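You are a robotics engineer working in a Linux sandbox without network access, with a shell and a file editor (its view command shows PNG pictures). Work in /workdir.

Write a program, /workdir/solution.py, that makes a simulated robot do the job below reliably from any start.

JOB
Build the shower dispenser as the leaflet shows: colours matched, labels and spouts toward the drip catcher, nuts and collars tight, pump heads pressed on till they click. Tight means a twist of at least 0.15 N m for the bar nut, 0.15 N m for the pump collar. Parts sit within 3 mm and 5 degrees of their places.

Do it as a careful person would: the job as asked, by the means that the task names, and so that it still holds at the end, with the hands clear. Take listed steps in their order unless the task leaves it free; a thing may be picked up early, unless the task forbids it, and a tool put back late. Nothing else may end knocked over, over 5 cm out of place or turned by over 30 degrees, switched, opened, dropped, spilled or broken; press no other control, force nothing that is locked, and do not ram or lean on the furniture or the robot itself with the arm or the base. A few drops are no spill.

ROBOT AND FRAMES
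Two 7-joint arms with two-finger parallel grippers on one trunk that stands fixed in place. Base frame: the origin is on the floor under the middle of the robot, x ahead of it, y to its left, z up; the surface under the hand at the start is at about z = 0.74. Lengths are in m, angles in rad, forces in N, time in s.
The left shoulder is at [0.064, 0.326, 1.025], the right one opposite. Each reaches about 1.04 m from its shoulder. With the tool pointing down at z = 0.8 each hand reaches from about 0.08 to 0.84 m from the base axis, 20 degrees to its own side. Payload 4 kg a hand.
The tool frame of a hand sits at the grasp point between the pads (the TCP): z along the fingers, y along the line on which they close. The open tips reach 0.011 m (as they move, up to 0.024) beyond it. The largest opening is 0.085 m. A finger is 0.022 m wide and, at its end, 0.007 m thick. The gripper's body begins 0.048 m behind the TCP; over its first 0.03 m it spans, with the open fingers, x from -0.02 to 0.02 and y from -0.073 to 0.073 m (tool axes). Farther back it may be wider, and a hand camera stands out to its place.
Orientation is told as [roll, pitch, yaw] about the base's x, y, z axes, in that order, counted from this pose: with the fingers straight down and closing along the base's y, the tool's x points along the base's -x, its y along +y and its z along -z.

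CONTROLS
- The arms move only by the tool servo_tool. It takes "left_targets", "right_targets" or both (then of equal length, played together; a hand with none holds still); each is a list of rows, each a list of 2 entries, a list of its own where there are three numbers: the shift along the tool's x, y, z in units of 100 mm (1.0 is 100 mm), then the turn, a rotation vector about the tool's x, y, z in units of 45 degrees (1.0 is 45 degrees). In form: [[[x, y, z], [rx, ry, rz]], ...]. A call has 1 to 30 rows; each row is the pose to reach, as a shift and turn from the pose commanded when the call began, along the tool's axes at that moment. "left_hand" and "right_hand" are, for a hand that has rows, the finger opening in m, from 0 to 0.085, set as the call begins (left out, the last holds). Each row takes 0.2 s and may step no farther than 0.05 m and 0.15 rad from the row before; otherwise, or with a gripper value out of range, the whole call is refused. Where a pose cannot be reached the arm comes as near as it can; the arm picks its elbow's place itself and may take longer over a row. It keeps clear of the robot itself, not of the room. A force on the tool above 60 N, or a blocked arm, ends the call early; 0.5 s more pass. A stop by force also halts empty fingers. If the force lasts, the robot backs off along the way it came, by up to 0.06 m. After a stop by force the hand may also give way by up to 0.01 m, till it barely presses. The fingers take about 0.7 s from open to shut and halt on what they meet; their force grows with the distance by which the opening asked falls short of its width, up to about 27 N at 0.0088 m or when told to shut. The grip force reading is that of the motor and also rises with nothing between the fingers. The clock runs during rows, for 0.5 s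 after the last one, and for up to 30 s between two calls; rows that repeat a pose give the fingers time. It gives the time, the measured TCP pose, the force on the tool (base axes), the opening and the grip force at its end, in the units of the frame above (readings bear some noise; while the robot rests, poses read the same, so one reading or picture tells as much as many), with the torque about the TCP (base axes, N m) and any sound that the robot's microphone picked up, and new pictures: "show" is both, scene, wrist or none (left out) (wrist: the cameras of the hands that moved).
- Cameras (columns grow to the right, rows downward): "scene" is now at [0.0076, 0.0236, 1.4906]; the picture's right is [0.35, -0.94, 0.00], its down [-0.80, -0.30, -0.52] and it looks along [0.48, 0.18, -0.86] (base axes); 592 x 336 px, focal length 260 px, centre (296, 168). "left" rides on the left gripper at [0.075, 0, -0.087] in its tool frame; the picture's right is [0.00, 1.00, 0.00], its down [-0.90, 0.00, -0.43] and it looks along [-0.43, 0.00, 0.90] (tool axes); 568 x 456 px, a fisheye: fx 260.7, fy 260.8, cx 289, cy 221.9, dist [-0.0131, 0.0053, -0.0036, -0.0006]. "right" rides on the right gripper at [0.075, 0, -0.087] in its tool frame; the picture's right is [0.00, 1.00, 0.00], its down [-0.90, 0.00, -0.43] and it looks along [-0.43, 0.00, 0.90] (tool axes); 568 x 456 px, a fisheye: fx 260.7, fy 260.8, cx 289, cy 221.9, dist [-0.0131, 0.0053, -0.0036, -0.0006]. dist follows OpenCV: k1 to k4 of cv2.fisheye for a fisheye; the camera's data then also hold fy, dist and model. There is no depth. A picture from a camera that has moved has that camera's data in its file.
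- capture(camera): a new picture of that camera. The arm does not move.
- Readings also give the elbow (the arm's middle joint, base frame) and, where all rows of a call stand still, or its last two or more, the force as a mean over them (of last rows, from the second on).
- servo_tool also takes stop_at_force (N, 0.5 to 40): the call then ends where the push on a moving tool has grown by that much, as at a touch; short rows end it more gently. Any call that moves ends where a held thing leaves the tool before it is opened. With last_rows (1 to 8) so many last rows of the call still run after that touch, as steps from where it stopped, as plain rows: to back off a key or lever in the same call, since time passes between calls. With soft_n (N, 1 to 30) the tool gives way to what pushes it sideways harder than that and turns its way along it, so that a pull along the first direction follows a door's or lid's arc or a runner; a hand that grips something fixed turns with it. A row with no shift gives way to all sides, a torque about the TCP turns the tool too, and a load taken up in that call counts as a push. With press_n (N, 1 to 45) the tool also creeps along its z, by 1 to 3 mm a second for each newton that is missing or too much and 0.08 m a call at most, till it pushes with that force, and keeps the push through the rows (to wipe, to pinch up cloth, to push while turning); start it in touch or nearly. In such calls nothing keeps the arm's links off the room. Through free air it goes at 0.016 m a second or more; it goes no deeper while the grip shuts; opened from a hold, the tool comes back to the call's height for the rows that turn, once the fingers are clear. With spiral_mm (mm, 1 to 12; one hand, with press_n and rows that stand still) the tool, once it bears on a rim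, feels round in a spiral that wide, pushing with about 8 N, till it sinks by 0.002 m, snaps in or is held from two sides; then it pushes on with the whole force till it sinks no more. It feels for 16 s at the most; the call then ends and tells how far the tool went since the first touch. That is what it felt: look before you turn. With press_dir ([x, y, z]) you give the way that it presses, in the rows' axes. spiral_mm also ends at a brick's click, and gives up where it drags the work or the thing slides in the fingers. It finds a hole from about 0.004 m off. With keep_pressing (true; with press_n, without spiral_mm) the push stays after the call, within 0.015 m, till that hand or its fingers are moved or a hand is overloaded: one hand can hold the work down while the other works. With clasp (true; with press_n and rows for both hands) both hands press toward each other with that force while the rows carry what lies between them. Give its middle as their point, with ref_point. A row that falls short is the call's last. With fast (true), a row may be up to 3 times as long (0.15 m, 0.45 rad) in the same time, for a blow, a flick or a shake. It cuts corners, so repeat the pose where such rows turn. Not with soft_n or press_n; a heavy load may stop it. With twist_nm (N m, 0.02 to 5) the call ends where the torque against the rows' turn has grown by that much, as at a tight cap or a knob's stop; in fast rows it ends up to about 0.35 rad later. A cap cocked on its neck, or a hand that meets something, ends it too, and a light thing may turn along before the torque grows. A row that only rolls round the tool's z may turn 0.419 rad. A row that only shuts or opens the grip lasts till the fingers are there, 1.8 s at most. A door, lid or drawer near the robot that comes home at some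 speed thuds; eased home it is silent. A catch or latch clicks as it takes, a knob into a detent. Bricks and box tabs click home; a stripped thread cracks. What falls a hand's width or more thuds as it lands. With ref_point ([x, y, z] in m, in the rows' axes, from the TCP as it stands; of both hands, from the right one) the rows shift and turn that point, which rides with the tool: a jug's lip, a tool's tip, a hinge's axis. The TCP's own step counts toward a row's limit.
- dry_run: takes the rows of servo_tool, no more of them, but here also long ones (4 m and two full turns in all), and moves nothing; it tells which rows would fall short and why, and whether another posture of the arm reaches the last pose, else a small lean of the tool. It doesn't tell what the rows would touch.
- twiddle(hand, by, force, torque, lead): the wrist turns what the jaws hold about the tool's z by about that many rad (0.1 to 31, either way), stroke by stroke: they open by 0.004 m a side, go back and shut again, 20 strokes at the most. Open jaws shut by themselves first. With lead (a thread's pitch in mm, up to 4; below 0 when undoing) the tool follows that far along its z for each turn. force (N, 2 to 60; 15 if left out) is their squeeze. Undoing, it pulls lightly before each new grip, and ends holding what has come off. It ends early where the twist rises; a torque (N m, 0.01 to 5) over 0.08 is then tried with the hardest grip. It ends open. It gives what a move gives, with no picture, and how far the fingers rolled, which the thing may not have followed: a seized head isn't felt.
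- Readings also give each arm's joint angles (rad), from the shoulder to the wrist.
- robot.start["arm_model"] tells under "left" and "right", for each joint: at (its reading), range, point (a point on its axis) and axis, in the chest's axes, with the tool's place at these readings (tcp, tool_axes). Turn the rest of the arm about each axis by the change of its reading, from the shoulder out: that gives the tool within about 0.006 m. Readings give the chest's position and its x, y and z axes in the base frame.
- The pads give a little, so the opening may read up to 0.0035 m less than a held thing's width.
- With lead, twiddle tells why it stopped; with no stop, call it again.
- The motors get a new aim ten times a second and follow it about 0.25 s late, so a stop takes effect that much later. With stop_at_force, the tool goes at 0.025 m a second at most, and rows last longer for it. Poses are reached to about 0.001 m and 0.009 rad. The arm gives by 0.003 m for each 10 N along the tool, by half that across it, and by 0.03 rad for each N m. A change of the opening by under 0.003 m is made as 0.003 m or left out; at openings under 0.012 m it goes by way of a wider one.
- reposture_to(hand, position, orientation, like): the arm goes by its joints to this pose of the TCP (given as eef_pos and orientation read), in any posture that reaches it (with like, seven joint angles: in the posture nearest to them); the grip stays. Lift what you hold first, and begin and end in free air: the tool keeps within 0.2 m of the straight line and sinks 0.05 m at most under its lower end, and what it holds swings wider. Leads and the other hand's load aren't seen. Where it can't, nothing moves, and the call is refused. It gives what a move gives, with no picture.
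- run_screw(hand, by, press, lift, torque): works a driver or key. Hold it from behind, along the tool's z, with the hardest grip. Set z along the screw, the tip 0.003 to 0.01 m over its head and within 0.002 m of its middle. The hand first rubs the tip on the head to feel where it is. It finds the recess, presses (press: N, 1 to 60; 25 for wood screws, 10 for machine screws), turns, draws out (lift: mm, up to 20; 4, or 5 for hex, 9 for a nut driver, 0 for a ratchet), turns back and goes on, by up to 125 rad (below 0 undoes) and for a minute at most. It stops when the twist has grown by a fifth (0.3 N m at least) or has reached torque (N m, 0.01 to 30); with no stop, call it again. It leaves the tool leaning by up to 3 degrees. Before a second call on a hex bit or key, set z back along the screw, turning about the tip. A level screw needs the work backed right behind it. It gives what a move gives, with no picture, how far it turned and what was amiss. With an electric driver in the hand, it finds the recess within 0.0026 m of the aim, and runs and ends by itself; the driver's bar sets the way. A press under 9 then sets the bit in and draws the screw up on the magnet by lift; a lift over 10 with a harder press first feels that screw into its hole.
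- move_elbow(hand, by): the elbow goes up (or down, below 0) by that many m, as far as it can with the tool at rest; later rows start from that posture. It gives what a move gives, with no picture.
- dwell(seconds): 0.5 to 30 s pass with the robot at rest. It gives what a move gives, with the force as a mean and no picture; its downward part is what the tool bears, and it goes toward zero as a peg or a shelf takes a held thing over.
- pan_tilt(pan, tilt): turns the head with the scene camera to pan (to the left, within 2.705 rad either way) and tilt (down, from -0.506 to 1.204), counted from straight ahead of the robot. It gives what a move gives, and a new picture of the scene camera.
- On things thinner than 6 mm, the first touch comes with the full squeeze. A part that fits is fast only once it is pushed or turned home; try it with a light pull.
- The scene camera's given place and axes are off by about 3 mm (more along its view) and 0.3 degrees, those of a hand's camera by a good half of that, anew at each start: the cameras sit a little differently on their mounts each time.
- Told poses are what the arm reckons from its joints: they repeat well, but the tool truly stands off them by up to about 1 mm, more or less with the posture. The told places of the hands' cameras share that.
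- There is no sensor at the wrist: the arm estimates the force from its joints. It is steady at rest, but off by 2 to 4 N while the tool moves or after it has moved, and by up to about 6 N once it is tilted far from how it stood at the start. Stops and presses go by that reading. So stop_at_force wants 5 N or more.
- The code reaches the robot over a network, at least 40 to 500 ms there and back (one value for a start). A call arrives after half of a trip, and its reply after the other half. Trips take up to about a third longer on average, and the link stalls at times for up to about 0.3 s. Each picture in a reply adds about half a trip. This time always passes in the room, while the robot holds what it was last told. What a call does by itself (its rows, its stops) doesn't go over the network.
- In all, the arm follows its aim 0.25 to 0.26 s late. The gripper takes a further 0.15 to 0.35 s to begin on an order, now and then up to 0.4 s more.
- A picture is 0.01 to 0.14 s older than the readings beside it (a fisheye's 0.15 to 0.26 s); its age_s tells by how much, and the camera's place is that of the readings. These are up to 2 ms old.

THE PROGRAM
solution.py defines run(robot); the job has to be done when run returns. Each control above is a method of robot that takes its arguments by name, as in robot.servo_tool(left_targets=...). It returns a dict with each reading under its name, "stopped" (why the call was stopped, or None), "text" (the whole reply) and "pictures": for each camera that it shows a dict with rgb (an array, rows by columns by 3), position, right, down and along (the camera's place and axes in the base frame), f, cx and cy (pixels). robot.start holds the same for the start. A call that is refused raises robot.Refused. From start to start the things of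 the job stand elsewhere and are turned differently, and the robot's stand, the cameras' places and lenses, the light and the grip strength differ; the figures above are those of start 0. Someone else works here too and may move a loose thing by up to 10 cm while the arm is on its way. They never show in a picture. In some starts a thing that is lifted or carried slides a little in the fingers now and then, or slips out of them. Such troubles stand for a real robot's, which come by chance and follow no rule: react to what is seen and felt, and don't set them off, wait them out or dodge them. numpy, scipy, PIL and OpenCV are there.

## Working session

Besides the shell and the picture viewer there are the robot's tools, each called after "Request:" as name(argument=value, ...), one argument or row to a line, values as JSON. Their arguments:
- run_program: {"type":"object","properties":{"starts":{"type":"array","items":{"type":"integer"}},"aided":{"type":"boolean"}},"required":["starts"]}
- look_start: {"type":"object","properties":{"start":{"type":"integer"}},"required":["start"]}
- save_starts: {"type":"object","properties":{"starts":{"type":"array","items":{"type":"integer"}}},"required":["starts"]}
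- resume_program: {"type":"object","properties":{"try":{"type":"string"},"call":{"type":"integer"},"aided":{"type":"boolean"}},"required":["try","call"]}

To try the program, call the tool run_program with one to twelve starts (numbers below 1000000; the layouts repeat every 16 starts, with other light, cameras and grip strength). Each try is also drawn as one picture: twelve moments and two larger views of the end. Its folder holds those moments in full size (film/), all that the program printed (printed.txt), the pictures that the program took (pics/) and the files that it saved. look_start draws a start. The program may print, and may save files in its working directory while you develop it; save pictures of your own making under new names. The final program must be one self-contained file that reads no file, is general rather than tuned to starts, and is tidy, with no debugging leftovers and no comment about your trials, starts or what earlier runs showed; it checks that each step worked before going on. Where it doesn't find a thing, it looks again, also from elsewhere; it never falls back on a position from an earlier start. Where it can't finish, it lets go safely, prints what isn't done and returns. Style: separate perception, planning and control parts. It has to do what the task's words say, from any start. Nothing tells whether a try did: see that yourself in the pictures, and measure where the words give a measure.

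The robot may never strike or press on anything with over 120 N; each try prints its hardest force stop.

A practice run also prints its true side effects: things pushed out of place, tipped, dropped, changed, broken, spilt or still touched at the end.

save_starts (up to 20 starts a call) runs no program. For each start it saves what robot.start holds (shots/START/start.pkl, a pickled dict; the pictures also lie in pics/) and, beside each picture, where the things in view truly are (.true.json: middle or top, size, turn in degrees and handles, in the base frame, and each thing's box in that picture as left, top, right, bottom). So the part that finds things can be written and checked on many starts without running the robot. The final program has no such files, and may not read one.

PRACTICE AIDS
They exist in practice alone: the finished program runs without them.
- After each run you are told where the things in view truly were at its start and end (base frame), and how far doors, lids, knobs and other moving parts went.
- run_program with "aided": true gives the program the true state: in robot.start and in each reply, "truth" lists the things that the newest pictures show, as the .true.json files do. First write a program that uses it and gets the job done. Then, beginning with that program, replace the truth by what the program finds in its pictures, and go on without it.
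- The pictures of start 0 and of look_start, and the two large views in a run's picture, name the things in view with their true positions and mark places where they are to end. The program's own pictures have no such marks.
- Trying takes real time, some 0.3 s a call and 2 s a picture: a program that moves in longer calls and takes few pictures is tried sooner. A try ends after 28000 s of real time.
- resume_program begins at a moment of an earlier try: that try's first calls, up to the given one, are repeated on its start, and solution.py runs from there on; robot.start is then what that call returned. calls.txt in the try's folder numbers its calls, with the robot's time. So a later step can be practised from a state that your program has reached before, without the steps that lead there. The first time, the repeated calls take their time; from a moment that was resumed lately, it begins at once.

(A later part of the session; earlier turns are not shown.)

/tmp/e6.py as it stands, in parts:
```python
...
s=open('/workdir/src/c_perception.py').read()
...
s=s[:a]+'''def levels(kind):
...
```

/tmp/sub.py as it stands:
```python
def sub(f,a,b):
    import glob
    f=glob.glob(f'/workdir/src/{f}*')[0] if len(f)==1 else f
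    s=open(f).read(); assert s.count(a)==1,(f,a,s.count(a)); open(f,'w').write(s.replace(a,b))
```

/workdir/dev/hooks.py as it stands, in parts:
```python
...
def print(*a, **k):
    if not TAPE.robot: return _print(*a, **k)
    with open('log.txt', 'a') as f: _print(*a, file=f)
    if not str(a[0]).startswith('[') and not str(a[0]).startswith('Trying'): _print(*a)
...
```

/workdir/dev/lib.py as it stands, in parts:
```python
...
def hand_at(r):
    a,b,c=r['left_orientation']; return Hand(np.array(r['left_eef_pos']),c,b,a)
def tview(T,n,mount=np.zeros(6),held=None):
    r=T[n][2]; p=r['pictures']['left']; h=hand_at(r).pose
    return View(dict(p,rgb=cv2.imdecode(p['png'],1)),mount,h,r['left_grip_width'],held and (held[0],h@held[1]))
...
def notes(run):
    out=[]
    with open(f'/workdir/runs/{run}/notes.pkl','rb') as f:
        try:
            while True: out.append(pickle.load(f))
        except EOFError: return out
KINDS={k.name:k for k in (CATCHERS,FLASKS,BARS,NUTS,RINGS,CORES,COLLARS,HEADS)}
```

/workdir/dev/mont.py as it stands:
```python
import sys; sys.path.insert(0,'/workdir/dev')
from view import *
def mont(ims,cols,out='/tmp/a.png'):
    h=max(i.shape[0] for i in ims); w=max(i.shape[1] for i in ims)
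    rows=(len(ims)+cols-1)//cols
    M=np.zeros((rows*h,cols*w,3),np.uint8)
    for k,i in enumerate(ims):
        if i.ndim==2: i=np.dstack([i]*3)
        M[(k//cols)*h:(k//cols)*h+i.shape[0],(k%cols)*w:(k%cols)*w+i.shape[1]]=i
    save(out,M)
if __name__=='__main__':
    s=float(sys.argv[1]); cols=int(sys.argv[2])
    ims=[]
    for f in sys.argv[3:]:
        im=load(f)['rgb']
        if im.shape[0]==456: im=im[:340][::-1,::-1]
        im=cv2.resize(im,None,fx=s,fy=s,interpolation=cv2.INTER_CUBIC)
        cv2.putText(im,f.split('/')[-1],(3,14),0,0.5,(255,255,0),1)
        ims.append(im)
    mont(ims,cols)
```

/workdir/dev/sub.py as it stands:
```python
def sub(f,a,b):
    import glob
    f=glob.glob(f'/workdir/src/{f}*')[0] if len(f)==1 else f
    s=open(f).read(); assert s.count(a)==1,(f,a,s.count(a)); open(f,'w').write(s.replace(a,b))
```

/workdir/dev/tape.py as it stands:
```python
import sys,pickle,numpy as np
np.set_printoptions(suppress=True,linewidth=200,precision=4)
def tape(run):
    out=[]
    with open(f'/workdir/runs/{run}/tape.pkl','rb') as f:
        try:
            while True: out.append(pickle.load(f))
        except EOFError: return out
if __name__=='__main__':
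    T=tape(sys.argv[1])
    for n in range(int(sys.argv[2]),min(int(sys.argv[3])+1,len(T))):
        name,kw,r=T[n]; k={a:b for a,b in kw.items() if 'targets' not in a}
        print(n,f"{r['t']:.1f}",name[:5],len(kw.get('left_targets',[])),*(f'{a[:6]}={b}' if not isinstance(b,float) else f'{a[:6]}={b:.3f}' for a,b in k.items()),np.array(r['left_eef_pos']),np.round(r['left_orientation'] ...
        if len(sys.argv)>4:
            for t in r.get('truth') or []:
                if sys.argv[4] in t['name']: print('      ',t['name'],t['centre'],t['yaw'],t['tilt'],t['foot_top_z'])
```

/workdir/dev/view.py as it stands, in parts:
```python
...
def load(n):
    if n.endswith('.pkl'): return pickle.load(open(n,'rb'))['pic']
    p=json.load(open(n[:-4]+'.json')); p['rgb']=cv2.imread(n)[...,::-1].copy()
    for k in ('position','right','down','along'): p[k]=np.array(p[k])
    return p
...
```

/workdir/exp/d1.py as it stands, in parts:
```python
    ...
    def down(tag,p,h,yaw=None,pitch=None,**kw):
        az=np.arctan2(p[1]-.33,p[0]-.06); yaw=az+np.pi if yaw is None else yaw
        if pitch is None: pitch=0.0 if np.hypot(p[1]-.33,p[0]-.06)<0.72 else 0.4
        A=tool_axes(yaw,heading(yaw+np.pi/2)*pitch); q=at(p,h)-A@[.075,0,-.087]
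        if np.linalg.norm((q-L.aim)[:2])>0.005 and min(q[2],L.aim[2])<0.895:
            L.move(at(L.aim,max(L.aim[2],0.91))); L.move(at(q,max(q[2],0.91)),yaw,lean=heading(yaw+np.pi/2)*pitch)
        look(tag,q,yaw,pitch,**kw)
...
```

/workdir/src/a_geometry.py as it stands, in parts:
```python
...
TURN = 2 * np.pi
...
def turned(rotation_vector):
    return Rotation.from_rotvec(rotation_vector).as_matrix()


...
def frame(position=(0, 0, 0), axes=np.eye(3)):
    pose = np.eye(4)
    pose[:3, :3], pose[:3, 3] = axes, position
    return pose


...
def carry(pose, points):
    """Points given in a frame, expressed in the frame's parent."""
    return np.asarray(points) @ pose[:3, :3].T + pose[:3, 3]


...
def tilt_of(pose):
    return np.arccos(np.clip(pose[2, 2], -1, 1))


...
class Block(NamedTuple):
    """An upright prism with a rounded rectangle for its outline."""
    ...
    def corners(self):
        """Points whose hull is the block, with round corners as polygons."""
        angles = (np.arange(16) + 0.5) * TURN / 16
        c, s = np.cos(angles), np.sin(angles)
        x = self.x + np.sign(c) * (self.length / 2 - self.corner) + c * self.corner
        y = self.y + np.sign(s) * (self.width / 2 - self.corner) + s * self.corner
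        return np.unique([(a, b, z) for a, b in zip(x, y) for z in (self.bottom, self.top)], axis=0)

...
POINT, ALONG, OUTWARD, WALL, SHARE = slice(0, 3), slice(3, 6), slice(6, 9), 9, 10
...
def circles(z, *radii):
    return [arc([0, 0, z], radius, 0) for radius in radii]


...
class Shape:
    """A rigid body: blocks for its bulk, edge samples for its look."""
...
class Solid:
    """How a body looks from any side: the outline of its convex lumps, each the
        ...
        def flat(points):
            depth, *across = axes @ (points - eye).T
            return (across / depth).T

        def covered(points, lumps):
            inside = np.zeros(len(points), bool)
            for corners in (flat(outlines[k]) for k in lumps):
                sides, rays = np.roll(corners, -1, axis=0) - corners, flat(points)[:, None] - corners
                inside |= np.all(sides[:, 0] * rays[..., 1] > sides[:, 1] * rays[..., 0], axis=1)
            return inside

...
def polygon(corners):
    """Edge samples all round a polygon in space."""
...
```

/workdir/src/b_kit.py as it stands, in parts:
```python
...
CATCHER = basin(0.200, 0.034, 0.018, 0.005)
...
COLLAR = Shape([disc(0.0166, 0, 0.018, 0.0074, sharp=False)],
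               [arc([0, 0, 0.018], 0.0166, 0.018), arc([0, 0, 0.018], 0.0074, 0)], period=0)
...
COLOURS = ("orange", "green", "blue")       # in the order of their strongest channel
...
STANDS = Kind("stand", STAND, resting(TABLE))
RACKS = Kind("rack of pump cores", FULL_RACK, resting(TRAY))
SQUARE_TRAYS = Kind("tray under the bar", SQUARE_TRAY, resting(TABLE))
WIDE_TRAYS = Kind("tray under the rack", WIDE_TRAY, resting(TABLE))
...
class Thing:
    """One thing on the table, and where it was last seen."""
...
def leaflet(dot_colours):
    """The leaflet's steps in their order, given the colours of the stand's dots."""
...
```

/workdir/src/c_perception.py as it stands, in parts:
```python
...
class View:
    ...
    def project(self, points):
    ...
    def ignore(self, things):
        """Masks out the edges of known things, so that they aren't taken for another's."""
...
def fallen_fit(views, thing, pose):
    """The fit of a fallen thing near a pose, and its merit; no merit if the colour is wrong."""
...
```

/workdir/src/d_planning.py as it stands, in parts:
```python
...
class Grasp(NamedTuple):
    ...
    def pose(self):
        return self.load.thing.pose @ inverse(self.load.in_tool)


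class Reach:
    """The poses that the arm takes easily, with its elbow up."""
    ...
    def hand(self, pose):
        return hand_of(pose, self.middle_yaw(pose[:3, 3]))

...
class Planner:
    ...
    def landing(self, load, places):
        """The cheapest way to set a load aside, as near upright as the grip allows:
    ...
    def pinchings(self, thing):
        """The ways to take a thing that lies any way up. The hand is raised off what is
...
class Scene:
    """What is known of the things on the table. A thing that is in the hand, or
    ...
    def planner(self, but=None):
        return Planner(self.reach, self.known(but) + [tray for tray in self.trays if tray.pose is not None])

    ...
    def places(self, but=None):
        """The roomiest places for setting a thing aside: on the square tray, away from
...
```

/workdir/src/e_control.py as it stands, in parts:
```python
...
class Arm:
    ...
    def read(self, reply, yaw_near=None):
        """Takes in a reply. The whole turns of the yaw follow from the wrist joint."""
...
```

```bash
cd /workdir; for s in 53 56 63; do echo == $s; dev/rs 027_start$s 150 | grep -v -E "searched True|fallen\? (9|[1-9][0-9])|thud|slipped out|set down for a better" | awk '{k=$0; sub(/^\[[0-9]+\]/,"",k); if (seen[substr(k,1,28)]++<3 || k ~ /RESULT|DROP|put down|grasp cost/) print}'; done
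```

```text
== 53
[24] mount [ 0.9 2.3 0.2 -3.1 5.7 3.2] stand [0.4758 0.1174 0.74 ] -153.3
[34] DROP drip catcher share 0.88 at [0.3908 0.1825 0.9226]
[60] fallen? 4 drip catcher [0.4473 0.1715 0.7506] tilt 168 score 0.73 seen 2.02 [([0.124, 0.255, 0.038], 24)]
TA there was no room to grasp the drip catcher.
[85] fallen? 4 drip catcher [0.4475 0.1736 0.7456] tilt 179 score 0.77 seen 2.02 [([0.125, 0.255, 0.038], 24)]
TA there was no room to grasp the drip catcher.
[110] fallen? 4 drip catcher [0.4475 0.1737 0.7452] tilt 179 score 0.78 seen 2.02 [([0.125, 0.256, 0.037], 24)]
TA there was no room to grasp the drip catcher.
[235] RESULT FAILED drip catcher there was no room to grasp the drip catcher
[248] DROP flask share 0.42 at [0.523 0.2631 0.9824]
[274] fallen? 4 flask [0.4514 0.3074 0.774 ] tilt 80 score 0.77 seen 1.44 [([0.45, 0.308, 0.775], 81), ([0.558, 0.456, 0.808], 0)]
[277] grasp cost 11.6 blind False span 0.050 slack 0.020 tcp in thing [-0. 5.1 76.7]
[287] put down at [0.4424 0.6665 0.741 ] tilt 0 pitch -0.53 F [ 0. -1.5 0.6] cpu 525
[301] fallen? 4 flask [0.4451 0.6671 0.8046] tilt 0 score 0.84 seen 1.60 [([0.444, 0.667, 0.804], 0), ([0.558, 0.541, 0.808], 0), ([0.558, 0.456, 0.80
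[319] RESULT ok orange flask
[329] DROP flask share 0.44 at [0.4933 0.3423 0.9824]
[355] fallen? 4 flask [0.4564 0.1826 0.7836] tilt 90 score 0.71 seen 1.41 [([0.54, 0.149, 0.816], 0), ([0.456, 0.182, 0.783], 90), ([0.558, 0.456, 0.8
[358] grasp cost 15.1 blind False span 0.058 slack 0.020 tcp in thing [-2.1 17.2 49.6]
[368] put down at [0.5124 0.667 0.741 ] tilt 0 pitch 0.99 F [ 0.4 -0.6 3.5] cpu 618
[382] fallen? 4 flask [0.5166 0.6714 0.8041] tilt 0 score 0.78 seen 1.62 [([0.516, 0.671, 0.804], 0), ([0.558, 0.456, 0.808], 0)]
[402] RESULT ok green flask
[425] fallen? 4 flask [0.534 0.3985 0.8083] tilt 0 score 0.88 seen 1.61 [([0.54, 0.149, 0.816], 0), ([0.533, 0.398, 0.808], 0)]
[445] RESULT ok blue flask
[454] DROP bar share 0.33 at [0.4074 0.3152 0.9151]
[469] fallen? 4 bar [0.4119 0.2563 0.7577] tilt 3 score 0.89 seen 2.24 [([0.411, 0.256, 0.758], 3)]
[471] grasp cost 11.4 blind False span 0.044 slack 0.020 tcp in thing [69.3 -0.2 22.6]
[481] put down at [0.5124 0.667 0.741 ] tilt 0 pitch 0.04 F [0. 1.4 0.4] cpu 748
[495] fallen? 4 bar [0.5123 0.6671 0.7432] tilt 1 score 0.85 seen 2.38 [([0.512, 0.667, 0.744], 0)]
[504] ~ servo_tool None stopped in row 4 (left hand): the held thing left the tool; the commanded pose is now the measured one
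[518] fallen? 4 bar [0.5119 0.6686 0.743 ] tilt 1 score 0.85 seen 2.38 [([0.511, 0.669, 0.744], 0)]
[529] ~ servo_tool None stopped in row 4 (left hand): the held thing left the tool; the commanded pose is now the measured one
[543] fallen? 4 bar [0.5119 0.6737 0.7434] tilt 1 score 0.84 seen 2.38 [([0.511, 0.674, 0.744], 0)]
[568] fallen? 4 bar [0.4357 0.0097 0.751 ] tilt 11 score 0.86 seen 2.28 [([0.435, 0.009, 0.751], 11)]
[574] grasp cost 10.0 blind False span 0.033 slack 0.012 tcp in thing [-0. -0. 26.8]
[584] put down at [0.4685 0.5267 0.745 ] tilt 0 pitch 0.00 F [-0.6 -1.1 1.1] cpu 925
[598] fallen? 4 bar [0.4353 0.0097 0.7507] tilt 11 score 0.85 seen 2.26 [([0.435, 0.009, 0.751], 11)]
[605] grasp cost 10.7 blind False span 0.037 slack 0.012 tcp in thing [-0. -0. 24.1]
[615] put down at [0.5596 0.3874 0.745 ] tilt 0 pitch 0.00 F [0.7 0. 0.2] cpu 971
[629] fallen? 4 bar [0.4357 0.0099 0.7509] tilt 11 score 0.87 seen 2.27 [([0.435, 0.009, 0.751], 11)]
[642] fallen? 4 bar [0.4355 0.0098 0.7509] tilt 11 score 0.87 seen 2.27 [([0.435, 0.009, 0.751], 11)]
[642] RESULT FAILED bar there was no room to grasp the bar
[643] END cpu 1060
== 56
[24] mount [-0.5 0.3 2.2 -4.1 -0.4 0.7] stand [0.4001 0.1765 0.74 ] -168.8
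[29] not sighted drip catcher 0.19 0.80
TA the drip catcher isn't where it was.
[31] not sighted drip catcher 0.27 1.00
[34] not sighted drip catcher 0.28 1.00
[34] found drip catcher [0.3468 0.4497 0.7461] 92 0 0.92
[38] grasp cost 3.5 blind False span 0.034 slack 0.006 tcp in thing [ 0. -0. 32.2]
TA the fingers were held up beside the drip catcher.
[46] grasp cost 4.5 blind False span 0.034 slack 0.006 tcp in thing [ 0. -0. 32.2]
[51] DROP drip catcher share 0.31 at [0.3366 0.3793 0.9225]
TA the arm fell short.
TA the arm fell short.
TA the arm fell short.
[75] RESULT FAILED drip catcher the arm fell short
[89] DROP flask share 0.75 at [0.413 0.2292 0.9821]
[115] fallen? 4 flask [0.3923 0.0921 0.776 ] tilt 104 score 0.81 seen 1.50 [([0.391, 0.091, 0.776], 105)]
[119] grasp cost 21.9 blind False span 0.058 slack 0.020 tcp in thing [-2.1 7.9 65.9]
[129] put down at [0.3395 0.7454 0.7698] tilt 90 pitch -0.25 F [ 1.8 -1.9 3.1] cpu 115
[156] fallen? 4 flask [0.3394 0.6786 0.7654] tilt 90 score 0.80 seen 1.51 [([0.339, 0.677, 0.765], 90), ([0.456, 0.556, 0.808], 0)]
[159] grasp cost 11.6 blind False span 0.050 slack 0.020 tcp in thing [ 0. 5.4 76.5]
[169] put down at [0.3395 0.6814 0.741 ] tilt 0 pitch -0.56 F [ 1.5 -0.8 3.5] cpu 165
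[183] fallen? 4 flask [0.3397 0.6824 0.8047] tilt 0 score 0.85 seen 1.61 [([0.34, 0.681, 0.804], 0), ([0.456, 0.556, 0.808], 0), ([0.457, 0.471, 0.808
[205] RESULT ok orange flask
[215] DROP flask share 0.09 at [0.445 0.5219 0.9822]
[241] fallen? 4 flask [0.3647 0.5695 0.7688] tilt 89 score 0.71 seen 1.49 [([0.364, 0.568, 0.769], 90), ([0.46, 0.47, 0.808], 0)]
[245] grasp cost 11.7 blind False span 0.050 slack 0.020 tcp in thing [-0. 5.3 76.5]
[255] put down at [0.3395 0.6814 0.741 ] tilt 0 pitch -0.56 F [ 1.9 -4.3 2. ] cpu 259
[269] fallen? 4 flask [0.3405 0.6826 0.8042] tilt 0 score 0.79 seen 1.62 [([0.34, 0.681, 0.804], 0), ([0.46, 0.47, 0.808], 0)]
[292] RESULT ok green flask
[302] DROP flask share 0.71 at [0.3152 0.241 0.982 ]
[344] RESULT FAILED blue flask the arm fell short
[350] not sighted bar 0.25 0.84
[353] not sighted bar 0.26 0.91
[353] found bar [0.2764 0.4717 0.7554] 99 0 0.94
[362] DROP bar share 0.33 at [0.2933 0.373 0.9148]
[380] RESULT FAILED bar the arm fell short
[381] END cpu 326
== 63
[24] mount [-0.6 0.9 -3.2 -2.9 2.6 2.2] stand [0.5225 0.1939 0.74 ] -165.3
[34] DROP drip catcher share 0.15 at [0.5004 0.528 0.923 ]
[60] fallen? 4 drip catcher [0.5081 0.4608 0.7637] tilt 91 score 0.85 seen 1.22 [([0.509, 0.461, 0.765], 90)]
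[63] grasp cost 23.2 blind False span 0.018 slack 0.020 tcp in thing [-11.9 15. 8.9]
[73] put down at [0.4841 0.7562 0.841 ] tilt 90 pitch -0.53 F [0. 1.8 2.9] cpu 114
[87] fallen? 4 drip catcher [0.4817 0.7451 0.8383] tilt 90 score 0.68 seen 1.23 [([0.482, 0.747, 0.84], 90)]
[89] grasp cost 13.8 blind False span 0.034 slack 0.020 tcp in thing [-6.6 -0. 19.3]
[100] put down at [0.4796 0.7485 0.7472] tilt 0 pitch -0.57 F [2.4 1.5 1.1] cpu 177
[125] fallen? 4 drip catcher [0.4773 0.7474 0.7491] tilt 5 score 0.71 seen 2.79 [([0.478, 0.749, 0.749], 0)]
[143] RESULT ok drip catcher
[155] DROP flask share 0.01 at [0.608 0.4566 0.9824]
[170] fallen? 4 flask [0.6058 0.4665 0.8045] tilt 47 score 0.80 seen 1.63 [([0.606, 0.468, 0.804], 47), ([0.601, 0.63, 0.808], 0), ([0.605, 0.546, 0.8
[172] grasp cost 10.9 blind False span 0.050 slack 0.020 tcp in thing [-0. 7.4 74.8]
[182] put down at [0.5496 0.752 0.741 ] tilt 0 pitch 0.83 F [0.6 2.5 3.1] cpu 279
[196] fallen? 4 flask [0.5507 0.7517 0.8041] tilt 0 score 0.83 seen 1.62 [([0.551, 0.753, 0.804], 0), ([0.601, 0.63, 0.808], 0), ([0.605, 0.546, 0.808
[217] RESULT ok orange flask
[227] DROP flask share 0.01 at [0.5993 0.625 0.9824]
[253] fallen? 4 flask [0.5757 0.64 0.7687] tilt 89 score 0.70 seen 1.51 [([0.576, 0.641, 0.769], 90), ([0.605, 0.542, 0.808], 0)]
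[256] grasp cost 12.0 blind False span 0.050 slack 0.020 tcp in thing [-0. 6.4 75.7]
[266] put down at [0.4796 0.7485 0.741 ] tilt 0 pitch -0.69 F [1.2 0.5 1.1] cpu 367
[280] fallen? 4 flask [0.4807 0.7472 0.8038] tilt 0 score 0.79 seen 1.60 [([0.482, 0.748, 0.804], 0), ([0.605, 0.542, 0.808], 0)]
[300] RESULT ok green flask
[310] DROP flask share 0.40 at [0.5145 0.3867 0.9822]
[336] fallen? 4 flask [0.5669 0.3669 0.7651] tilt 88 score 0.77 seen 1.56 [([0.593, 0.213, 0.816], 0), ([0.524, 0.195, 0.816], 0), ([0.568, 0.368, 0.7
[339] grasp cost 12.4 blind False span 0.050 slack 0.020 tcp in thing [ 0. 8.2 50.8]
[349] put down at [0.6015 0.6144 0.745 ] tilt 0 pitch 0.96 F [2.9 3.3 1.4] cpu 461
[363] fallen? 4 flask [0.5992 0.6128 0.8087] tilt 0 score 0.83 seen 1.61 [([0.6, 0.613, 0.808], 0)]
[374] ~ servo_tool None stopped in row 4 (left hand): the held thing left the tool; the commanded pose is now the measured one
[398] fallen? 4 flask [0.5164 0.5211 0.7691] tilt 89 score 0.79 seen 1.49 [([0.517, 0.522, 0.769], 90)]
[401] grasp cost 11.6 blind False span 0.050 slack 0.020 tcp in thing [ 0. 5.3 76.5]
[411] put down at [0.605 0.5445 0.745 ] tilt 0 pitch -0.56 F [1. 2.2 1.6] cpu 553
[425] fallen? 4 flask [0.6044 0.5442 0.8084] tilt 0 score 0.87 seen 1.60 [([0.605, 0.545, 0.808], 0)]
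[443] RESULT ok blue flask
[452] DROP bar share 0.39 at [0.4502 0.3735 0.9151]
[467] fallen? 4 bar [0.4429 0.3384 0.7552] tilt 2 score 0.86 seen 2.29 [([0.443, 0.339, 0.755], 0)]
[469] grasp cost 11.3 blind False span 0.044 slack 0.020 tcp in thing [69.9 -0.2 22.6]
[479] put down at [0.4796 0.7485 0.741 ] tilt 0 pitch 0.01 F [0.7 2.1 0.9] cpu 642
[493] fallen? 4 bar [0.4808 0.7479 0.7438] tilt 1 score 0.83 seen 2.38 [([0.481, 0.749, 0.744], 0)]
[498] not sighted bar -0.04 0.70
TA the bar isn't where it was.
[500] not sighted bar 0.06 0.91
[503] not sighted bar -0.03 0.91
[503] found bar [0.5465 0.7264 0.739 ] -0 0 0.87
[519] RESULT ok bar
[520] END cpu 690
```

```bash
cd /workdir; sed -n '/^\[495/,/^\[568/p' runs/027_start53/log.txt | sed -E 's/ +/ /g' | cut -c1-170; python3 dev/tape.py 027_start53 498 506 locking | cut -c1-260;  python3 dev/tape.py 027_start53 551 556 locking | cut -c1-260; grep -E "in hand|left the|STEP" runs/024_start53/log.txt | sed -E 's/ +/ /g' | cut -c1-110 | head -40
```

```text
[495 1672s] fallen? 4 bar [0.5123 0.6671 0.7432] tilt 1 score 0.85 seen 2.38 [([0.512, 0.667, 0.744], 0)]
[495 1672s] searched True fallen False cpu 794
[500 1697s] at [0.5123 0.6672 0.74 ] yaw 180 tilt 0 free z 0.7390 score 0.89
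[503 1702s] picked w 0.0440 yaw-mid -0.64 pitch 0.00 roll 0.00 dev [0. 0.5 0.5]
[504 1704s] ~ servo_tool None stopped in row 4 (left hand): the held thing left the tool; the commanded pose is now the measured one
Trying again: the bar slipped out of the fingers.
[504 1704s] STEP bar 0 cpu 796
[514 1724s] fallen? 9 bar [0.512 0.669 0.7431] tilt 2 score 0.87 seen 2.38 [([0.511, 0.669, 0.744], 0)]
[518 1758s] fallen? 4 bar [0.5119 0.6686 0.743 ] tilt 1 score 0.85 seen 2.38 [([0.511, 0.669, 0.744], 0)]
[518 1758s] searched True fallen False cpu 839
[525 1785s] at [0.5121 0.669 0.74 ] yaw -0 tilt 0 free z 0.7391 score 0.88
[528 1790s] picked w 0.0440 yaw-mid -0.64 pitch -0.00 roll 0.00 dev [ 0.2 -0.2 -0.4]
[529 1792s] ~ servo_tool None stopped in row 4 (left hand): the held thing left the tool; the commanded pose is now the measured one
Trying again: the bar slipped out of the fingers.
[529 1792s] STEP bar 0 cpu 840
[539 1811s] fallen? 9 bar [0.5117 0.6741 0.7434] tilt 2 score 0.85 seen 2.38 [([0.511, 0.674, 0.744], 0)]
[543 1844s] fallen? 4 bar [0.5119 0.6737 0.7434] tilt 1 score 0.84 seen 2.38 [([0.511, 0.674, 0.744], 0)]
[543 1844s] searched True fallen False cpu 881
[550 1871s] at [0.512 0.6737 0.74 ] yaw 1 tilt 0 free z 0.7390 score 0.89
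[553 1876s] picked w 0.0440 yaw-mid -0.64 pitch 0.00 roll 0.00 dev [-0.3 -0.1 0.5]
[555 1882s] ~ servo_tool thud stopped in row 19 (left hand): the held thing left the tool; the commanded pose is now the measured one
Trying again: the bar slipped out of the fingers.
[555 1882s] STEP bar 0 cpu 882
[564 1902s] fallen? 9 bar [0.4353 0.0101 0.7504] tilt 10 score 0.87 seen 2.24 [([0.435, 0.009, 0.751], 11)]
[568 1934s] fallen? 4 bar [0.4357 0.0097 0.751 ] tilt 11 score 0.86 seen 2.28 [([0.435, 0.009, 0.751], 11)]
498 1693.1 servo 20 stop_a=6.000 [0.5122 0.6677 0.8299] [ 0.   -3.14] w 0.056 F [-0.1 -0.5  0.8]  
       locking bar [0.512, 0.667, 0.744] 180.0 0 [0.74, 0.748]
499 1696.1 servo 12 stop_a=6.000 [0.5119 0.6676 0.7818] [ 0.   -3.14] w 0.056 F [-1.3 -0.5  0.8]  
       locking bar [0.512, 0.667, 0.744] 180.0 0 [0.74, 0.748]
500 1697.4 servo 3 show=wrist [0.5119 0.6676 0.7823] [ 0.   -3.14] w 0.056 F [-1.4 -0.6  0.8]  
       locking bar [0.512, 0.667, 0.744] 180.0 0 [0.74, 0.748]
501 1698.5 servo 1 [0.5119 0.6676 0.7822] [ 0.   -3.14] w 0.056 F [-1.3 -0.6  0.9]  
       locking bar [0.512, 0.667, 0.744] 180.0 0 [0.74, 0.748]
502 1700.1 servo 5 stop_a=6.000 [0.5124 0.6675 0.7621] [ 0.   -3.14] w 0.056 F [-0.3 -0.4  0.5]  
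       locking bar [0.512, 0.667, 0.744] 180.0 0 [0.74, 0.748]
503 1702.3 servo 5 left_h=0.000 [0.5123 0.6677 0.7632] [0.   3.14] w 0.044 F [ 0.  -0.7  0.9]  
       locking bar [0.512, 0.668, 0.744] -180.0 0 [0.74, 0.748]
504 1704.2 servo 4 [0.5121 0.6672 0.9071] [-0.    3.14] w 0.0048 F [-1.  -0.2  0. ]  row 4 : the held thing left the tool; the comman
       locking bar [0.511, 0.669, 0.744] 180.0 0 [0.74, 0.748]
505 1705.8 servo 1 [0.5125 0.6672 0.9141] [-0.    3.14] w 0.0 F [ 0.  -0.2  0.4]  
       locking bar [0.511, 0.669, 0.744] 180.0 0 [0.74, 0.748]
506 1708.2 servo 9 show=wrist [0.3294 0.5056 0.9902] [ 0.   -2.56] w 0.0 F [-0.4 -0.2  0.5]  
       locking bar [0.511, 0.669, 0.744] 180.0 0 [0.74, 0.748]
551 1872.4 servo 1 [0.5115 0.6738 0.7825] [ 0.   -3.13] w 0.056 F [-1.4 -0.9  1.2]  
       locking bar [0.511, 0.674, 0.744] -179.0 0 [0.74, 0.748]
552 1874.0 servo 5 stop_a=6.000 [0.5118 0.6739 0.7631] [ 0.   -3.13] w 0.056 F [-1.3 -0.4  1. ]  
       locking bar [0.511, 0.674, 0.744] -179.0 0 [0.74, 0.748]
553 1876.2 servo 5 left_h=0.000 [0.5117 0.6736 0.7632] [ 0.   -3.13] w 0.044 F [-2.8 -0.5  0.4]  
       locking bar [0.511, 0.674, 0.744] -179.0 0 [0.74, 0.748]
554 1878.2 servo 4 [0.5116 0.674  0.9153] [ 0.   -3.13] w 0.044 F [-0.8  0.2 -0.7]  
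       locking bar [0.511, 0.674, 0.896] -179.0 0 [0.892, 0.9]
555 1882.5 servo 19 show=wrist [0.4343 0.0295 0.9138] [ 0.   -2.68] w 0.0136 F [-0.6  0.7  0.4] thud row 19 : the held thing left the tool; the comma
       locking bar [0.435, 0.009, 0.751] -172.0 11 [0.74, 0.763]
556 1886.6 servo 14 show=wrist [ 0.2755 -0.0259  0.9901] [0.   2.11] w 0.0 F [0.8 0.1 0.6]  
       locking bar [0.435, 0.009, 0.751] -172.0 11 [0.74, 0.763]
[24 81s] STEP drip catcher 0 cpu 44
[43 159s] STEP orange flask -0.072 cpu 48
[58 195s] in hand 0.72 seen 0.63 foot [-0.5 -0.3 -0.4] [-0.2 -0. 0. ]
[63 204s] STEP green flask 0.0 cpu 50
[76 239s] in hand 0.42 seen 0.62 foot [-0.2 -1.3 -0.5] [ 0.3 0.1 -0. ]
[80 259s] STEP green flask 0.0 cpu 52
[85 271s] in hand 0.44 seen 0.63 foot [-0. -0.6 -0.3] [ 0.1 0.1 -0. ]
[89 291s] STEP green flask 0.0 cpu 52
[109 344s] in hand 0.62 seen 0.63 foot [-0.4 -0.1 -0.4] [-0.3 -0.1 0. ]
[114 353s] STEP blue flask 0.072 cpu 55
[127 389s] in hand 0.63 seen 0.72 foot [-0.3 -0.7 7.1] [ 0. -0.2 0. ]
[132 398s] STEP bar 0 cpu 59
[142 425s] in hand 0.82 seen 0.56 foot [ 0.3 -0.3 0.3] [ 0. -0.5 0. ]
[147 436s] STEP nut -0.122 cpu 63
[155 460s] ~ servo_tool None stopped in row 4 (left hand): the held thing left the tool; the commanded pose is
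[155 460s] STEP nut -0.122 cpu 67
[166 484s] in hand 0.65 seen 0.73 foot [ 0.2 -0.8 0.1] [-0. -0. 0.]
[182 719s] STEP nut 0.122 cpu 71
[193 747s] in hand 0.56 seen 0.82 foot [ 0.6 -0.9 0.4] [0. 0. 0.]
[206 937s] STEP orange ring -0.072 cpu 78
[219 968s] in hand 0.70 seen 0.94 foot [ 0.8 -0.7 -0.9] [ 0. -0.1 0. ]
[225 981s] STEP green ring 0.0 cpu 85
[236 1010s] in hand 0.71 seen 0.96 foot [ 0.2 -0.9 -0.8] [ 0. -0.1 0. ]
[242 1021s] STEP blue ring 0.072 cpu 92
[253 1050s] in hand 0.76 seen 0.94 foot [ 1.2 -0.7 -0.7] [ 0. -0.1 0. ]
[258 1061s] STEP pump core -0.072 cpu 99
[266 1083s] in hand 0.73 seen 0.47 foot [ 0.2 -1.2 -0. ] [0.1 0. 0. ]
[274 1104s] STEP pump core 0.0 cpu 108
[284 1124s] in hand 0.60 seen 0.40 foot [0.4 0. 0.1] [-0.1 0. -0. ]
[292 1144s] STEP pump core 0.072 cpu 113
[303 1166s] in hand 0.45 seen 0.17 foot [-0.1 -0.8 -0.2] [-0. 0. -0.]
[311 1186s] STEP collar -0.072 cpu 117
[324 1223s] in hand 0.56 seen 0.89 foot [ 0.8 -0.3 0.1] [-0. 0. 0.]
[338 1340s] STEP collar 0.0 cpu 128
[354 1379s] in hand 0.80 seen 0.87 foot [ 1.4 -0.9 -0.2] [-0. -0. 0.]
[366 1495s] STEP collar 0.072 cpu 138
[379 1526s] in hand 0.83 seen 0.86 foot [ 0. -0.8 -0.5] [ 0. -0. -0.]
[394 1643s] STEP pump head -0.072 cpu 145
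[409 1681s] in hand 0.80 seen 0.60 foot [-0.3 -0.5 -0.5] [-0.5 -1.5 3.4]
[427 1713s] STEP pump head 0.0 cpu 155
```

```bash
cd /workdir; cat >> dev/lib.py <<'E'
ALL=dict(KINDS, **{k.name:k for k in (STANDS,RACKS,SQUARE_TRAYS,WIDE_TRAYS)})
def scene_at(run,call):
    """the scene and the thing after the search that ended at this call"""
    N=notes(run); i=[j for j,(tag,n,k) in enumerate(N) if tag=='searched' and n==call][0]
    a=[k for tag,n,k in N[:i] if tag=='search'][-1]; b=N[i][2]
    inv=[Thing(ALL[n],None,p,sh and Shape([Block(*x) for x in sh[0]],sh[1],ALL[n].shape.period)) for n,p,sh in a['known']]
    R=Reach(np.array([.06,.33,1.025])); S=Scene(R)
    S.stand=[t for t in inv if t.kind is STANDS][0]; S.rack=[t for t in inv if t.kind is RACKS][0]
    S.trays=[t for t in inv if t.kind in (SQUARE_TRAYS,WIDE_TRAYS)]; S.loose=[t for t in inv if t.kind.rescue]
    R.back=0.03+max(carry(t.pose,t.shape.hull)[:,0].max() for t in inv)
    t=Thing(KINDS[a['kind']],a['colour'],b['pose'],fallen=b['fallen']); S.loose.append(t)
    return S,t,a
def top_view(S,extra=(),scale=900,path='/tmp/a.png'):
    im=np.full((int(.75*scale),int(1.3*scale),3),255,np.uint8); px=lambda p:np.c_[(0.9-p[:,1])*scale,(0.85-p[:,0])*scale].astype(np.int32)
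    for t in S.planner().things:
        for b in t.shape.blocks: cv2.polylines(im,[cv2.convexHull(px(carry(t.pose,b.corners())))],True,(0,0,255) if t.fallen else (0,0,0),1)
    for p in extra:
        for q in px(np.atleast_2d(p)): cv2.circle(im,tuple(map(int,q)),1,(255,0,0),-1)
    cv2.imwrite(path,im); return im
E
cat > /tmp/t52.py <<'E'
from lib import *
ims=[]
for run,call in (('027_start48',349),('027_start53',568)):
    S,t,a=scene_at(run,call); P=S.planner(t); step=[s for s in leaflet(COLOURS) if s.kind is t.kind][0]
    o=list(P.pinchings(t)); f=[g for g in o if np.isfinite(g.cost)]; print(len(o),len(f),'places',np.array(S.places(t)).round(3))
    print(sorted({(round(S.reach.hand(g.pose).pitch,1),round(g.load.span,3),round(P.landing(g.load,S.places(t))[0])) if np.isfinite(P.landing(g.load,S.places(t))[0]) else (round(S.reach.hand(g.pose).pitch,1),round(g.load.span,3),999) for g in f}))
    ims.append(top_view(S,S.places(t),700))
cv2.imwrite('/tmp/a.png',np.vstack(ims))
E
dev/py /tmp/t52.py | sed 's/np.float64//g'
```

```text
301 187 places [[0.391 0.78  0.741]
 [0.461 0.78  0.741]]
[((-0.6), (0.05), 999), ((-0.6), (0.058), 999), ((-0.5), (0.062), 999), ((-0.3), (0.05), 999), ((-0.3), (0.058), 999), ((-0.3), (0.062), 999), ((0.0), (0.05), 999), ((0.0), (0.058), 999), ((0.0), (0.062), 999), ((0.3), (0.05), 999), ((0.3), (0.058), 999), ((0.3), (0.062), 999), ((0.5), (0.062), 999), ((0.6), (0.05), 999), ((0.6), (0.058), 999)]
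2 0 places [[0.514 0.492 0.745]
 [0.469 0.492 0.745]
 [0.558 0.527 0.745]
 [0.513 0.527 0.745]
 [0.468 0.527 0.745]
 [0.442 0.666 0.741]
 [0.512 0.667 0.741]]
[]
```

View /tmp/a.png

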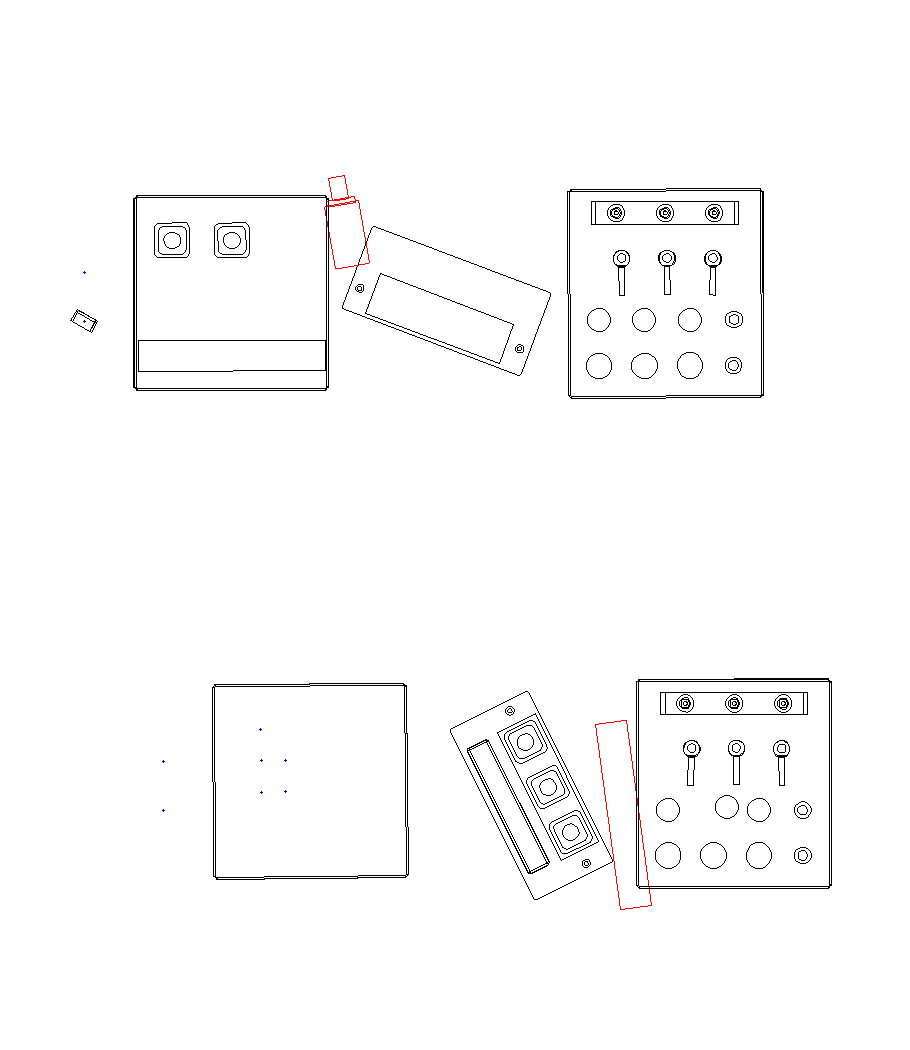

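```bash
cd /workdir; cat > /tmp/t53.py <<'E'
from lib import *
for run in ('027_start56',):
    T=tape(run); log=open(f'runs/{run}/log.txt').read().split('\n')
    import re
    calls=[int(re.match(r'\[(\d+)',log[i+1])[1]) for i,l in enumerate(log) if 'fell short' in l and l.startswith('Try')]
    print(calls)
    for n in calls[:2]+calls[8:10]+calls[-2:]:
        for m in (n-1,n):
            r=T[m][2]; print(m,np.round(r['left_eef_pos'],3),np.round(r['left_orientation'],2),np.round(r['left_joint angles'],2),np.round(r['left_elbow'],2),r['stopped'])
        print('   goal',(hand_at(T[n-1][2]).pose@np.r_[np.array(T[n][1]['left_targets'][-1][0])*.1,1])[:3].round(3), re.findall(r'[^\n]*short[^\n]*',T[n][2]['text'])[:1])
print([ (j['range']) for j in T[0][2]['arm_model']['left']] if isinstance(T[0][2]['arm_model']['left'],list) else T[0][2]['arm_model']['left']['range'])
E
dev/py /tmp/t53.py | cut -c1-300
```

```text
[55, 59, 63, 67, 71, 309, 314, 319, 324, 329, 334, 339, 366, 368, 370, 372, 374, 376, 378]
54 [0.145 0.188 0.99 ] [-0.   -0.3   2.11] [-0.48 -0.07 -1.41  2.11 -0.03  1.34  0.13] [0.02 0.32 1.44] None
55 [0.115 0.268 0.99 ] [ 0.   -0.53  2.39] [-0.56 -0.02 -1.29  2.22 -0.    1.46  0.04] [0.04 0.33 1.44] None
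   goal [0.107 0.293 0.99 ] ["left hand out of reach, approached as far as the arm can: row 4 (row 4: the arm would meet the robot's body; short by 0.004 m and 0.017 rad)"]
58 [0.144 0.189 0.989] [-0.  -0.3  2.1] [-0.19 -0.03 -1.17  2.12 -0.    1.33  0.06] [0.04 0.34 1.45] None
59 [0.115 0.269 0.99 ] [ 0.   -0.53  2.39] [-0.29 -0.02 -1.03  2.22 -0.01  1.46  0.02] [0.05 0.33 1.44] None
   goal [0.106 0.293 0.99 ] ["left hand out of reach, approached as far as the arm can: row 4 (row 4: the arm would meet the robot's body; short by 0.004 m and 0.017 rad)"]
323 [0.094 0.25  0.99 ] [-0.   -0.6   1.97] [-0.77 -0.32 -1.6   2.19 -0.08  1.51  0.46] [-0.05  0.24  1.42] None
324 [0.092 0.252 0.99 ] [ 0.   -0.6   1.98] [-0.75 -0.32 -1.58  2.19 -0.08  1.51  0.45] [-0.05  0.24  1.42] None
   goal [0.048 0.34  0.99 ] ["left hand out of reach, approached as far as the arm can: row 1 (row 1: the arm would meet the robot's body; short by 0.018 m and 0.087 rad)"]
328 [0.094 0.25  0.99 ] [ 0.   -0.6   1.97] [-0.75 -0.34 -1.56  2.19 -0.09  1.51  0.48] [-0.05  0.24  1.42] None
329 [0.092 0.252 0.99 ] [-0.   -0.6   1.98] [-0.76 -0.34 -1.57  2.19 -0.09  1.52  0.48] [-0.05  0.24  1.42] None
   goal [0.048 0.34  0.99 ] ["left hand out of reach, approached as far as the arm can: row 1 (row 1: the arm would meet the robot's body; short by 0.018 m and 0.087 rad)"]
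375 [0.15  0.179 0.99 ] [ 0.  -0.3  2.1] [ 0.35  0.01 -0.67  2.09  0.01  1.34  0.01] [0.06 0.34 1.45] None
376 [0.118 0.273 0.99 ] [-0.   -0.56  2.42] [ 0.21  0.01 -0.52  2.22  0.    1.47 -0.02] [0.06 0.34 1.45] None
   goal [0.114 0.286 0.99 ] ["left hand out of reach, approached as far as the arm can: row 5 (row 5: the arm would meet the robot's body; short by 0.014 m and 0.052 rad)"]
377 [0.149 0.179 0.99 ] [ 0.   -0.3   2.11] [ 0.36  0.01 -0.66  2.1   0.01  1.34  0.  ] [0.06 0.34 1.45] None
378 [0.117 0.275 0.99 ] [-0.   -0.56  2.43] [ 0.22  0.01 -0.51  2.23  0.    1.47 -0.01] [0.06 0.34 1.45] None
   goal [0.113 0.286 0.99 ] ["left hand out of reach, approached as far as the arm can: row 5 (row 5: the arm would meet the robot's body; short by 0.013 m and 0.052 rad)"]
[[-3.05433, 3.05433], [-2.19911, 2.19911], [-3.05433, 3.05433], [0.03491, 2.53073], [-3.05433, 3.05433], [-2.04204, 2.04204], [-3.05433, 3.05433]]
```

```bash
cd /workdir; cat > /tmp/t54.py <<'E'
from lib import *
import mont
run='027_start48'; T=tape(run); ims=[]
for call in (60,164,230):
    S,t,a=scene_at(run,call); calls=[n for n in range(call-16,call+1) if T[n][2]['pictures']][-4:]
    for n in calls[:3]:
        v=tview(T,n,a['mount']); c=v.project(t.middle); x,y=int(c[0]),int(c[1])
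        im=cv2.getRectSubPix(v.rgb.astype(np.uint8),(240,240),(x,y)); ims.append(cv2.resize(im,(420,420),interpolation=cv2.INTER_CUBIC))
mont.mont(ims,3)
E
dev/py /tmp/t54.py
```

```text
(no output)
```

View /tmp/a.png

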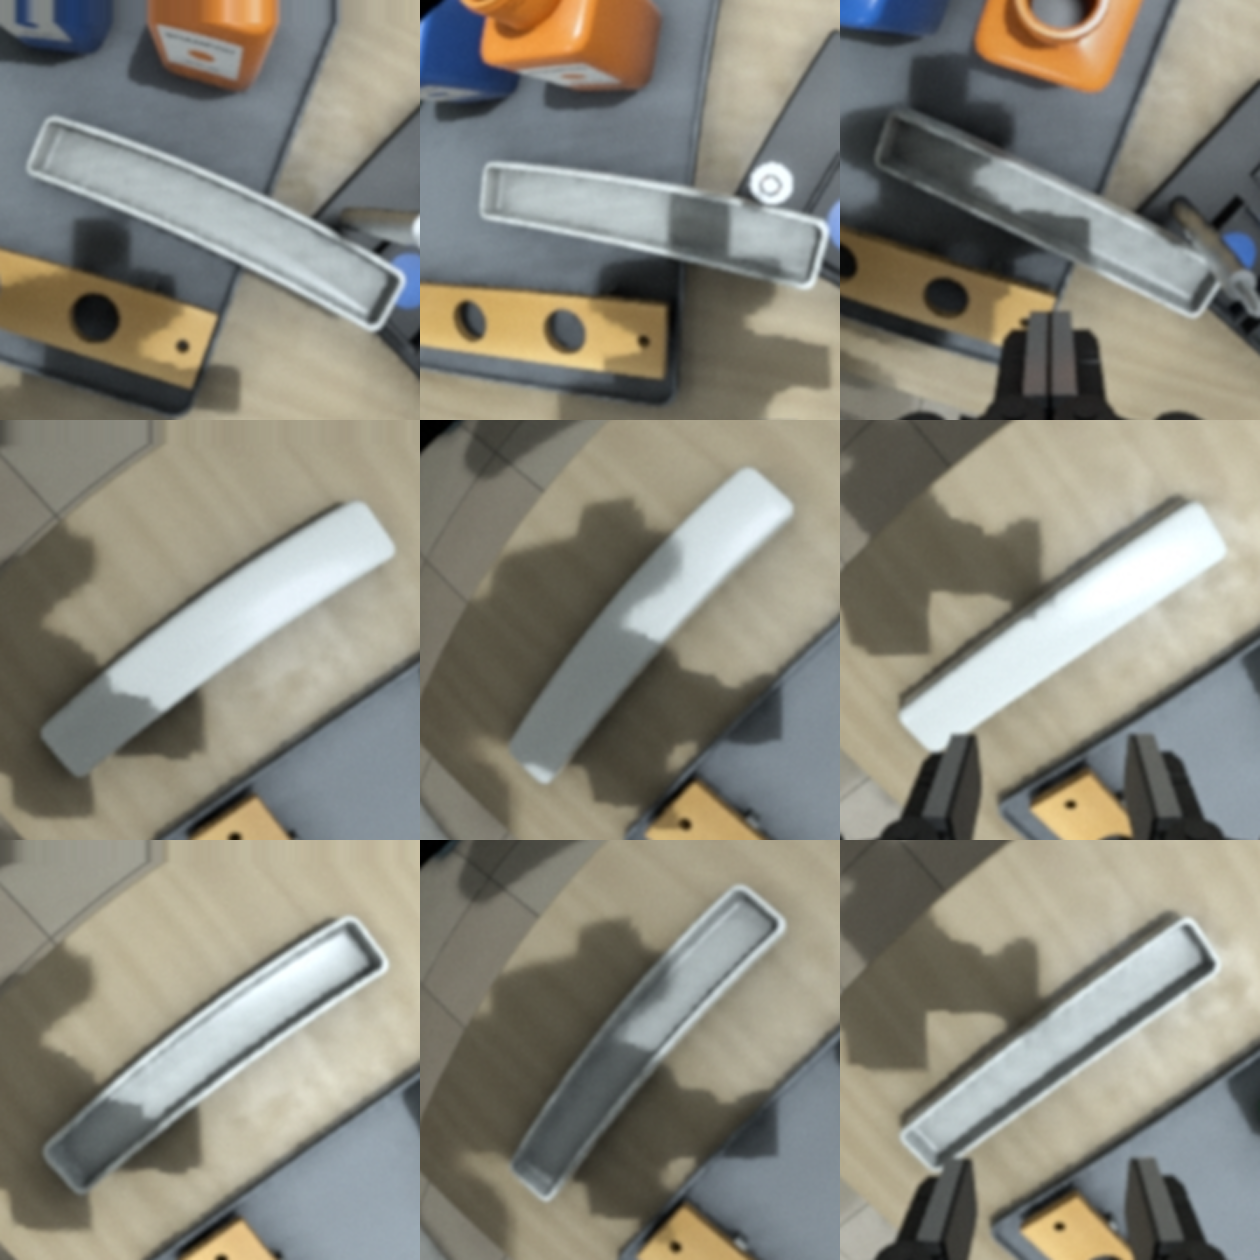

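```bash
cd /workdir; cp -r src old/src4; cat > /tmp/e2.py <<'E'
from sub import sub
sub('a', '''    """How a body looks from any side: the outline of its convex lumps, each the
    hull of some blocks, and the rims on the faces that look up and down."""

    def __init__(self, lumps, upper=(), lower=(), period=TURN):
        self.lumps = [np.vstack([block.corners() for block in lump]) for lump in lumps]
        self.rims = [(side, rim) for side, rims in ((1, upper), (-1, lower)) for rim in rims]
''', '''    """How a body looks from any side: the outline of its convex lumps, each the
    hull of some blocks, and the rims on the faces that look up and down. A hollow
    is the rim of a mouth with the rim on its floor."""

    def __init__(self, lumps, upper=(), lower=(), period=TURN, hollow=None):
        self.lumps = [np.vstack([block.corners() for block in lump]) for lump in lumps]
        self.rims = [(side, rim) for side, rims in ((1, upper), (-1, lower)) for rim in rims]
        self.hollow = hollow
''')
sub('a', '''        def covered(points, lumps):
            inside = np.zeros(len(points), bool)
            for corners in (flat(outlines[k]) for k in lumps):
                sides, rays = np.roll(corners, -1, axis=0) - corners, flat(points)[:, None] - corners
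                inside |= np.all(sides[:, 0] * rays[..., 1] > sides[:, 1] * rays[..., 0], axis=1)
            return inside

        outlines = [lump[cv2.convexHull(flat(lump).astype(np.float32), returnPoints=False)[:, 0]]
                    for lump in self.lumps]
        every, pieces = range(len(outlines)), []
        for k, outline in enumerate(outlines):
            edges = polygon(outline)
            pieces.append((edges[~covered(edges[:, POINT], set(every) - {k})], 1.0))
        for side, rim in self.rims:
            if side * (eye[2] - rim[0, 2]) > 0.3 * np.linalg.norm(eye - self.middle):
                nearer = [k for k in every if np.min(side * (self.lumps[k][:, 2] - rim[0, 2])) > -1e-4]
                pieces.append((rim[~covered(rim[:, POINT], nearer)], 0.7))
''', '''        def outline(points):
            return points[cv2.convexHull(flat(points).astype(np.float32), returnPoints=False)[:, 0]]

        def within(edges, outlines):
            inside = np.zeros(len(edges), bool)
            for corners in map(flat, outlines):
                sides, rays = np.roll(corners, -1, axis=0) - corners, flat(edges[:, POINT])[:, None] - corners
                inside |= np.all(sides[:, 0] * rays[..., 1] > sides[:, 1] * rays[..., 0], axis=1)
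            return inside

        def faces(side, rim):
            return side * (eye[2] - rim[0, 2]) > 0.3 * np.linalg.norm(eye - self.middle)

        outlines, pieces = [outline(lump) for lump in self.lumps], []
        for k, edges in enumerate(map(polygon, outlines)):
            pieces.append((edges[~within(edges, outlines[:k] + outlines[k + 1:])], 1.0))
        for side, rim in self.rims:
            if faces(side, rim):
                nearer = [own for own, lump in zip(outlines, self.lumps)
                          if np.min(side * (lump[:, 2] - rim[0, 2])) > -1e-4]
                pieces.append((rim[~within(rim, nearer)], 0.7))
        if self.hollow:
            mouth, floor = self.hollow
            if faces(np.sign(mouth[0, 2] - floor[0, 2]), mouth):
                pieces.append((floor[within(floor, [outline(mouth[:, POINT])])], 0.7))
''')
sub('b', '''    Solid([CATCHER.blocks], [CATCHER.edges, Block(0.196, 0.030, 0, 0.018, 0.004).rim()],
          [Block(0.200, 0.034, 0, 0, 0.005).rim()], np.pi),''', '''    Solid([CATCHER.blocks], [CATCHER.edges], [Block(0.200, 0.034, 0, 0, 0.005).rim()], np.pi,
          (Block(0.193, 0.027, 0, 0.018, 0.003).rim(), Block(0.195, 0.029, 0, 0.002, 0.003).rim())),''')
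sub('b', '''    Solid([COLLAR.blocks], circles(0.018, 0.0166, 0.0074),
          circles(0, 0.0166, 0.014) + circles(0.016, 0.0074), 0),''', '''    Solid([COLLAR.blocks], circles(0.018, 0.0166, 0.0074), circles(0, 0.0166, 0.014), 0,
          circles(0, 0.014) + circles(0.016, 0.0074)),''')
E
dev/py /tmp/e2.py; cat > /tmp/t55.py <<'E'
from lib import *
for run,calls in (('027_start48',(60,98,164,230,296)),('027_start63',(60,125))):
  T=tape(run)
  for call in calls:
    S,t,a=scene_at(run,call); cs=[n for n in range(call-16,call+1) if T[n][2]['pictures']][-4:]
    V=[tview(T,n,a['mount']) for n in cs]
    for v in V: v.ignore(S.planner(t).things)
    solid=t.kind.rescue.solid; flip=frame(2*solid.middle*(0,1,1),turned([np.pi,0,0]))
    print(call,[k['tilt'] for k in T[call][2]['truth'] if 'catcher' in k['name']],[f'tilt {np.degrees(tilt_of(f.pose)):.0f} {f.score:.2f} {f.seen:.2f} {(f.score-.4)*f.seen:.2f}' for f in (fallen_fit(V,t,p)[1] for p in (t.pose,t.pose@flip))])
E
dev/py /tmp/t55.py
```

```text
60 [8] ['tilt 172 0.88 1.98 0.95', 'tilt 8 0.82 2.38 1.01']
98 [0] ['tilt 175 0.78 2.02 0.78', 'tilt 10 0.76 2.45 0.88']
164 [180] ['tilt 176 0.83 2.02 0.87', 'tilt 4 0.71 2.45 0.75']
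230 [0] ['tilt 174 0.79 2.02 0.79', 'tilt 11 0.74 2.44 0.84']
296 [] ['tilt 175 0.84 2.02 0.88', 'tilt 5 0.71 2.45 0.76']
60 [90] ['tilt 91 0.85 1.22 0.55', 'tilt 89 0.85 1.21 0.54']
125 [0] ['tilt 0 0.72 2.44 0.78', 'tilt 180 0.79 2.02 0.80']
```

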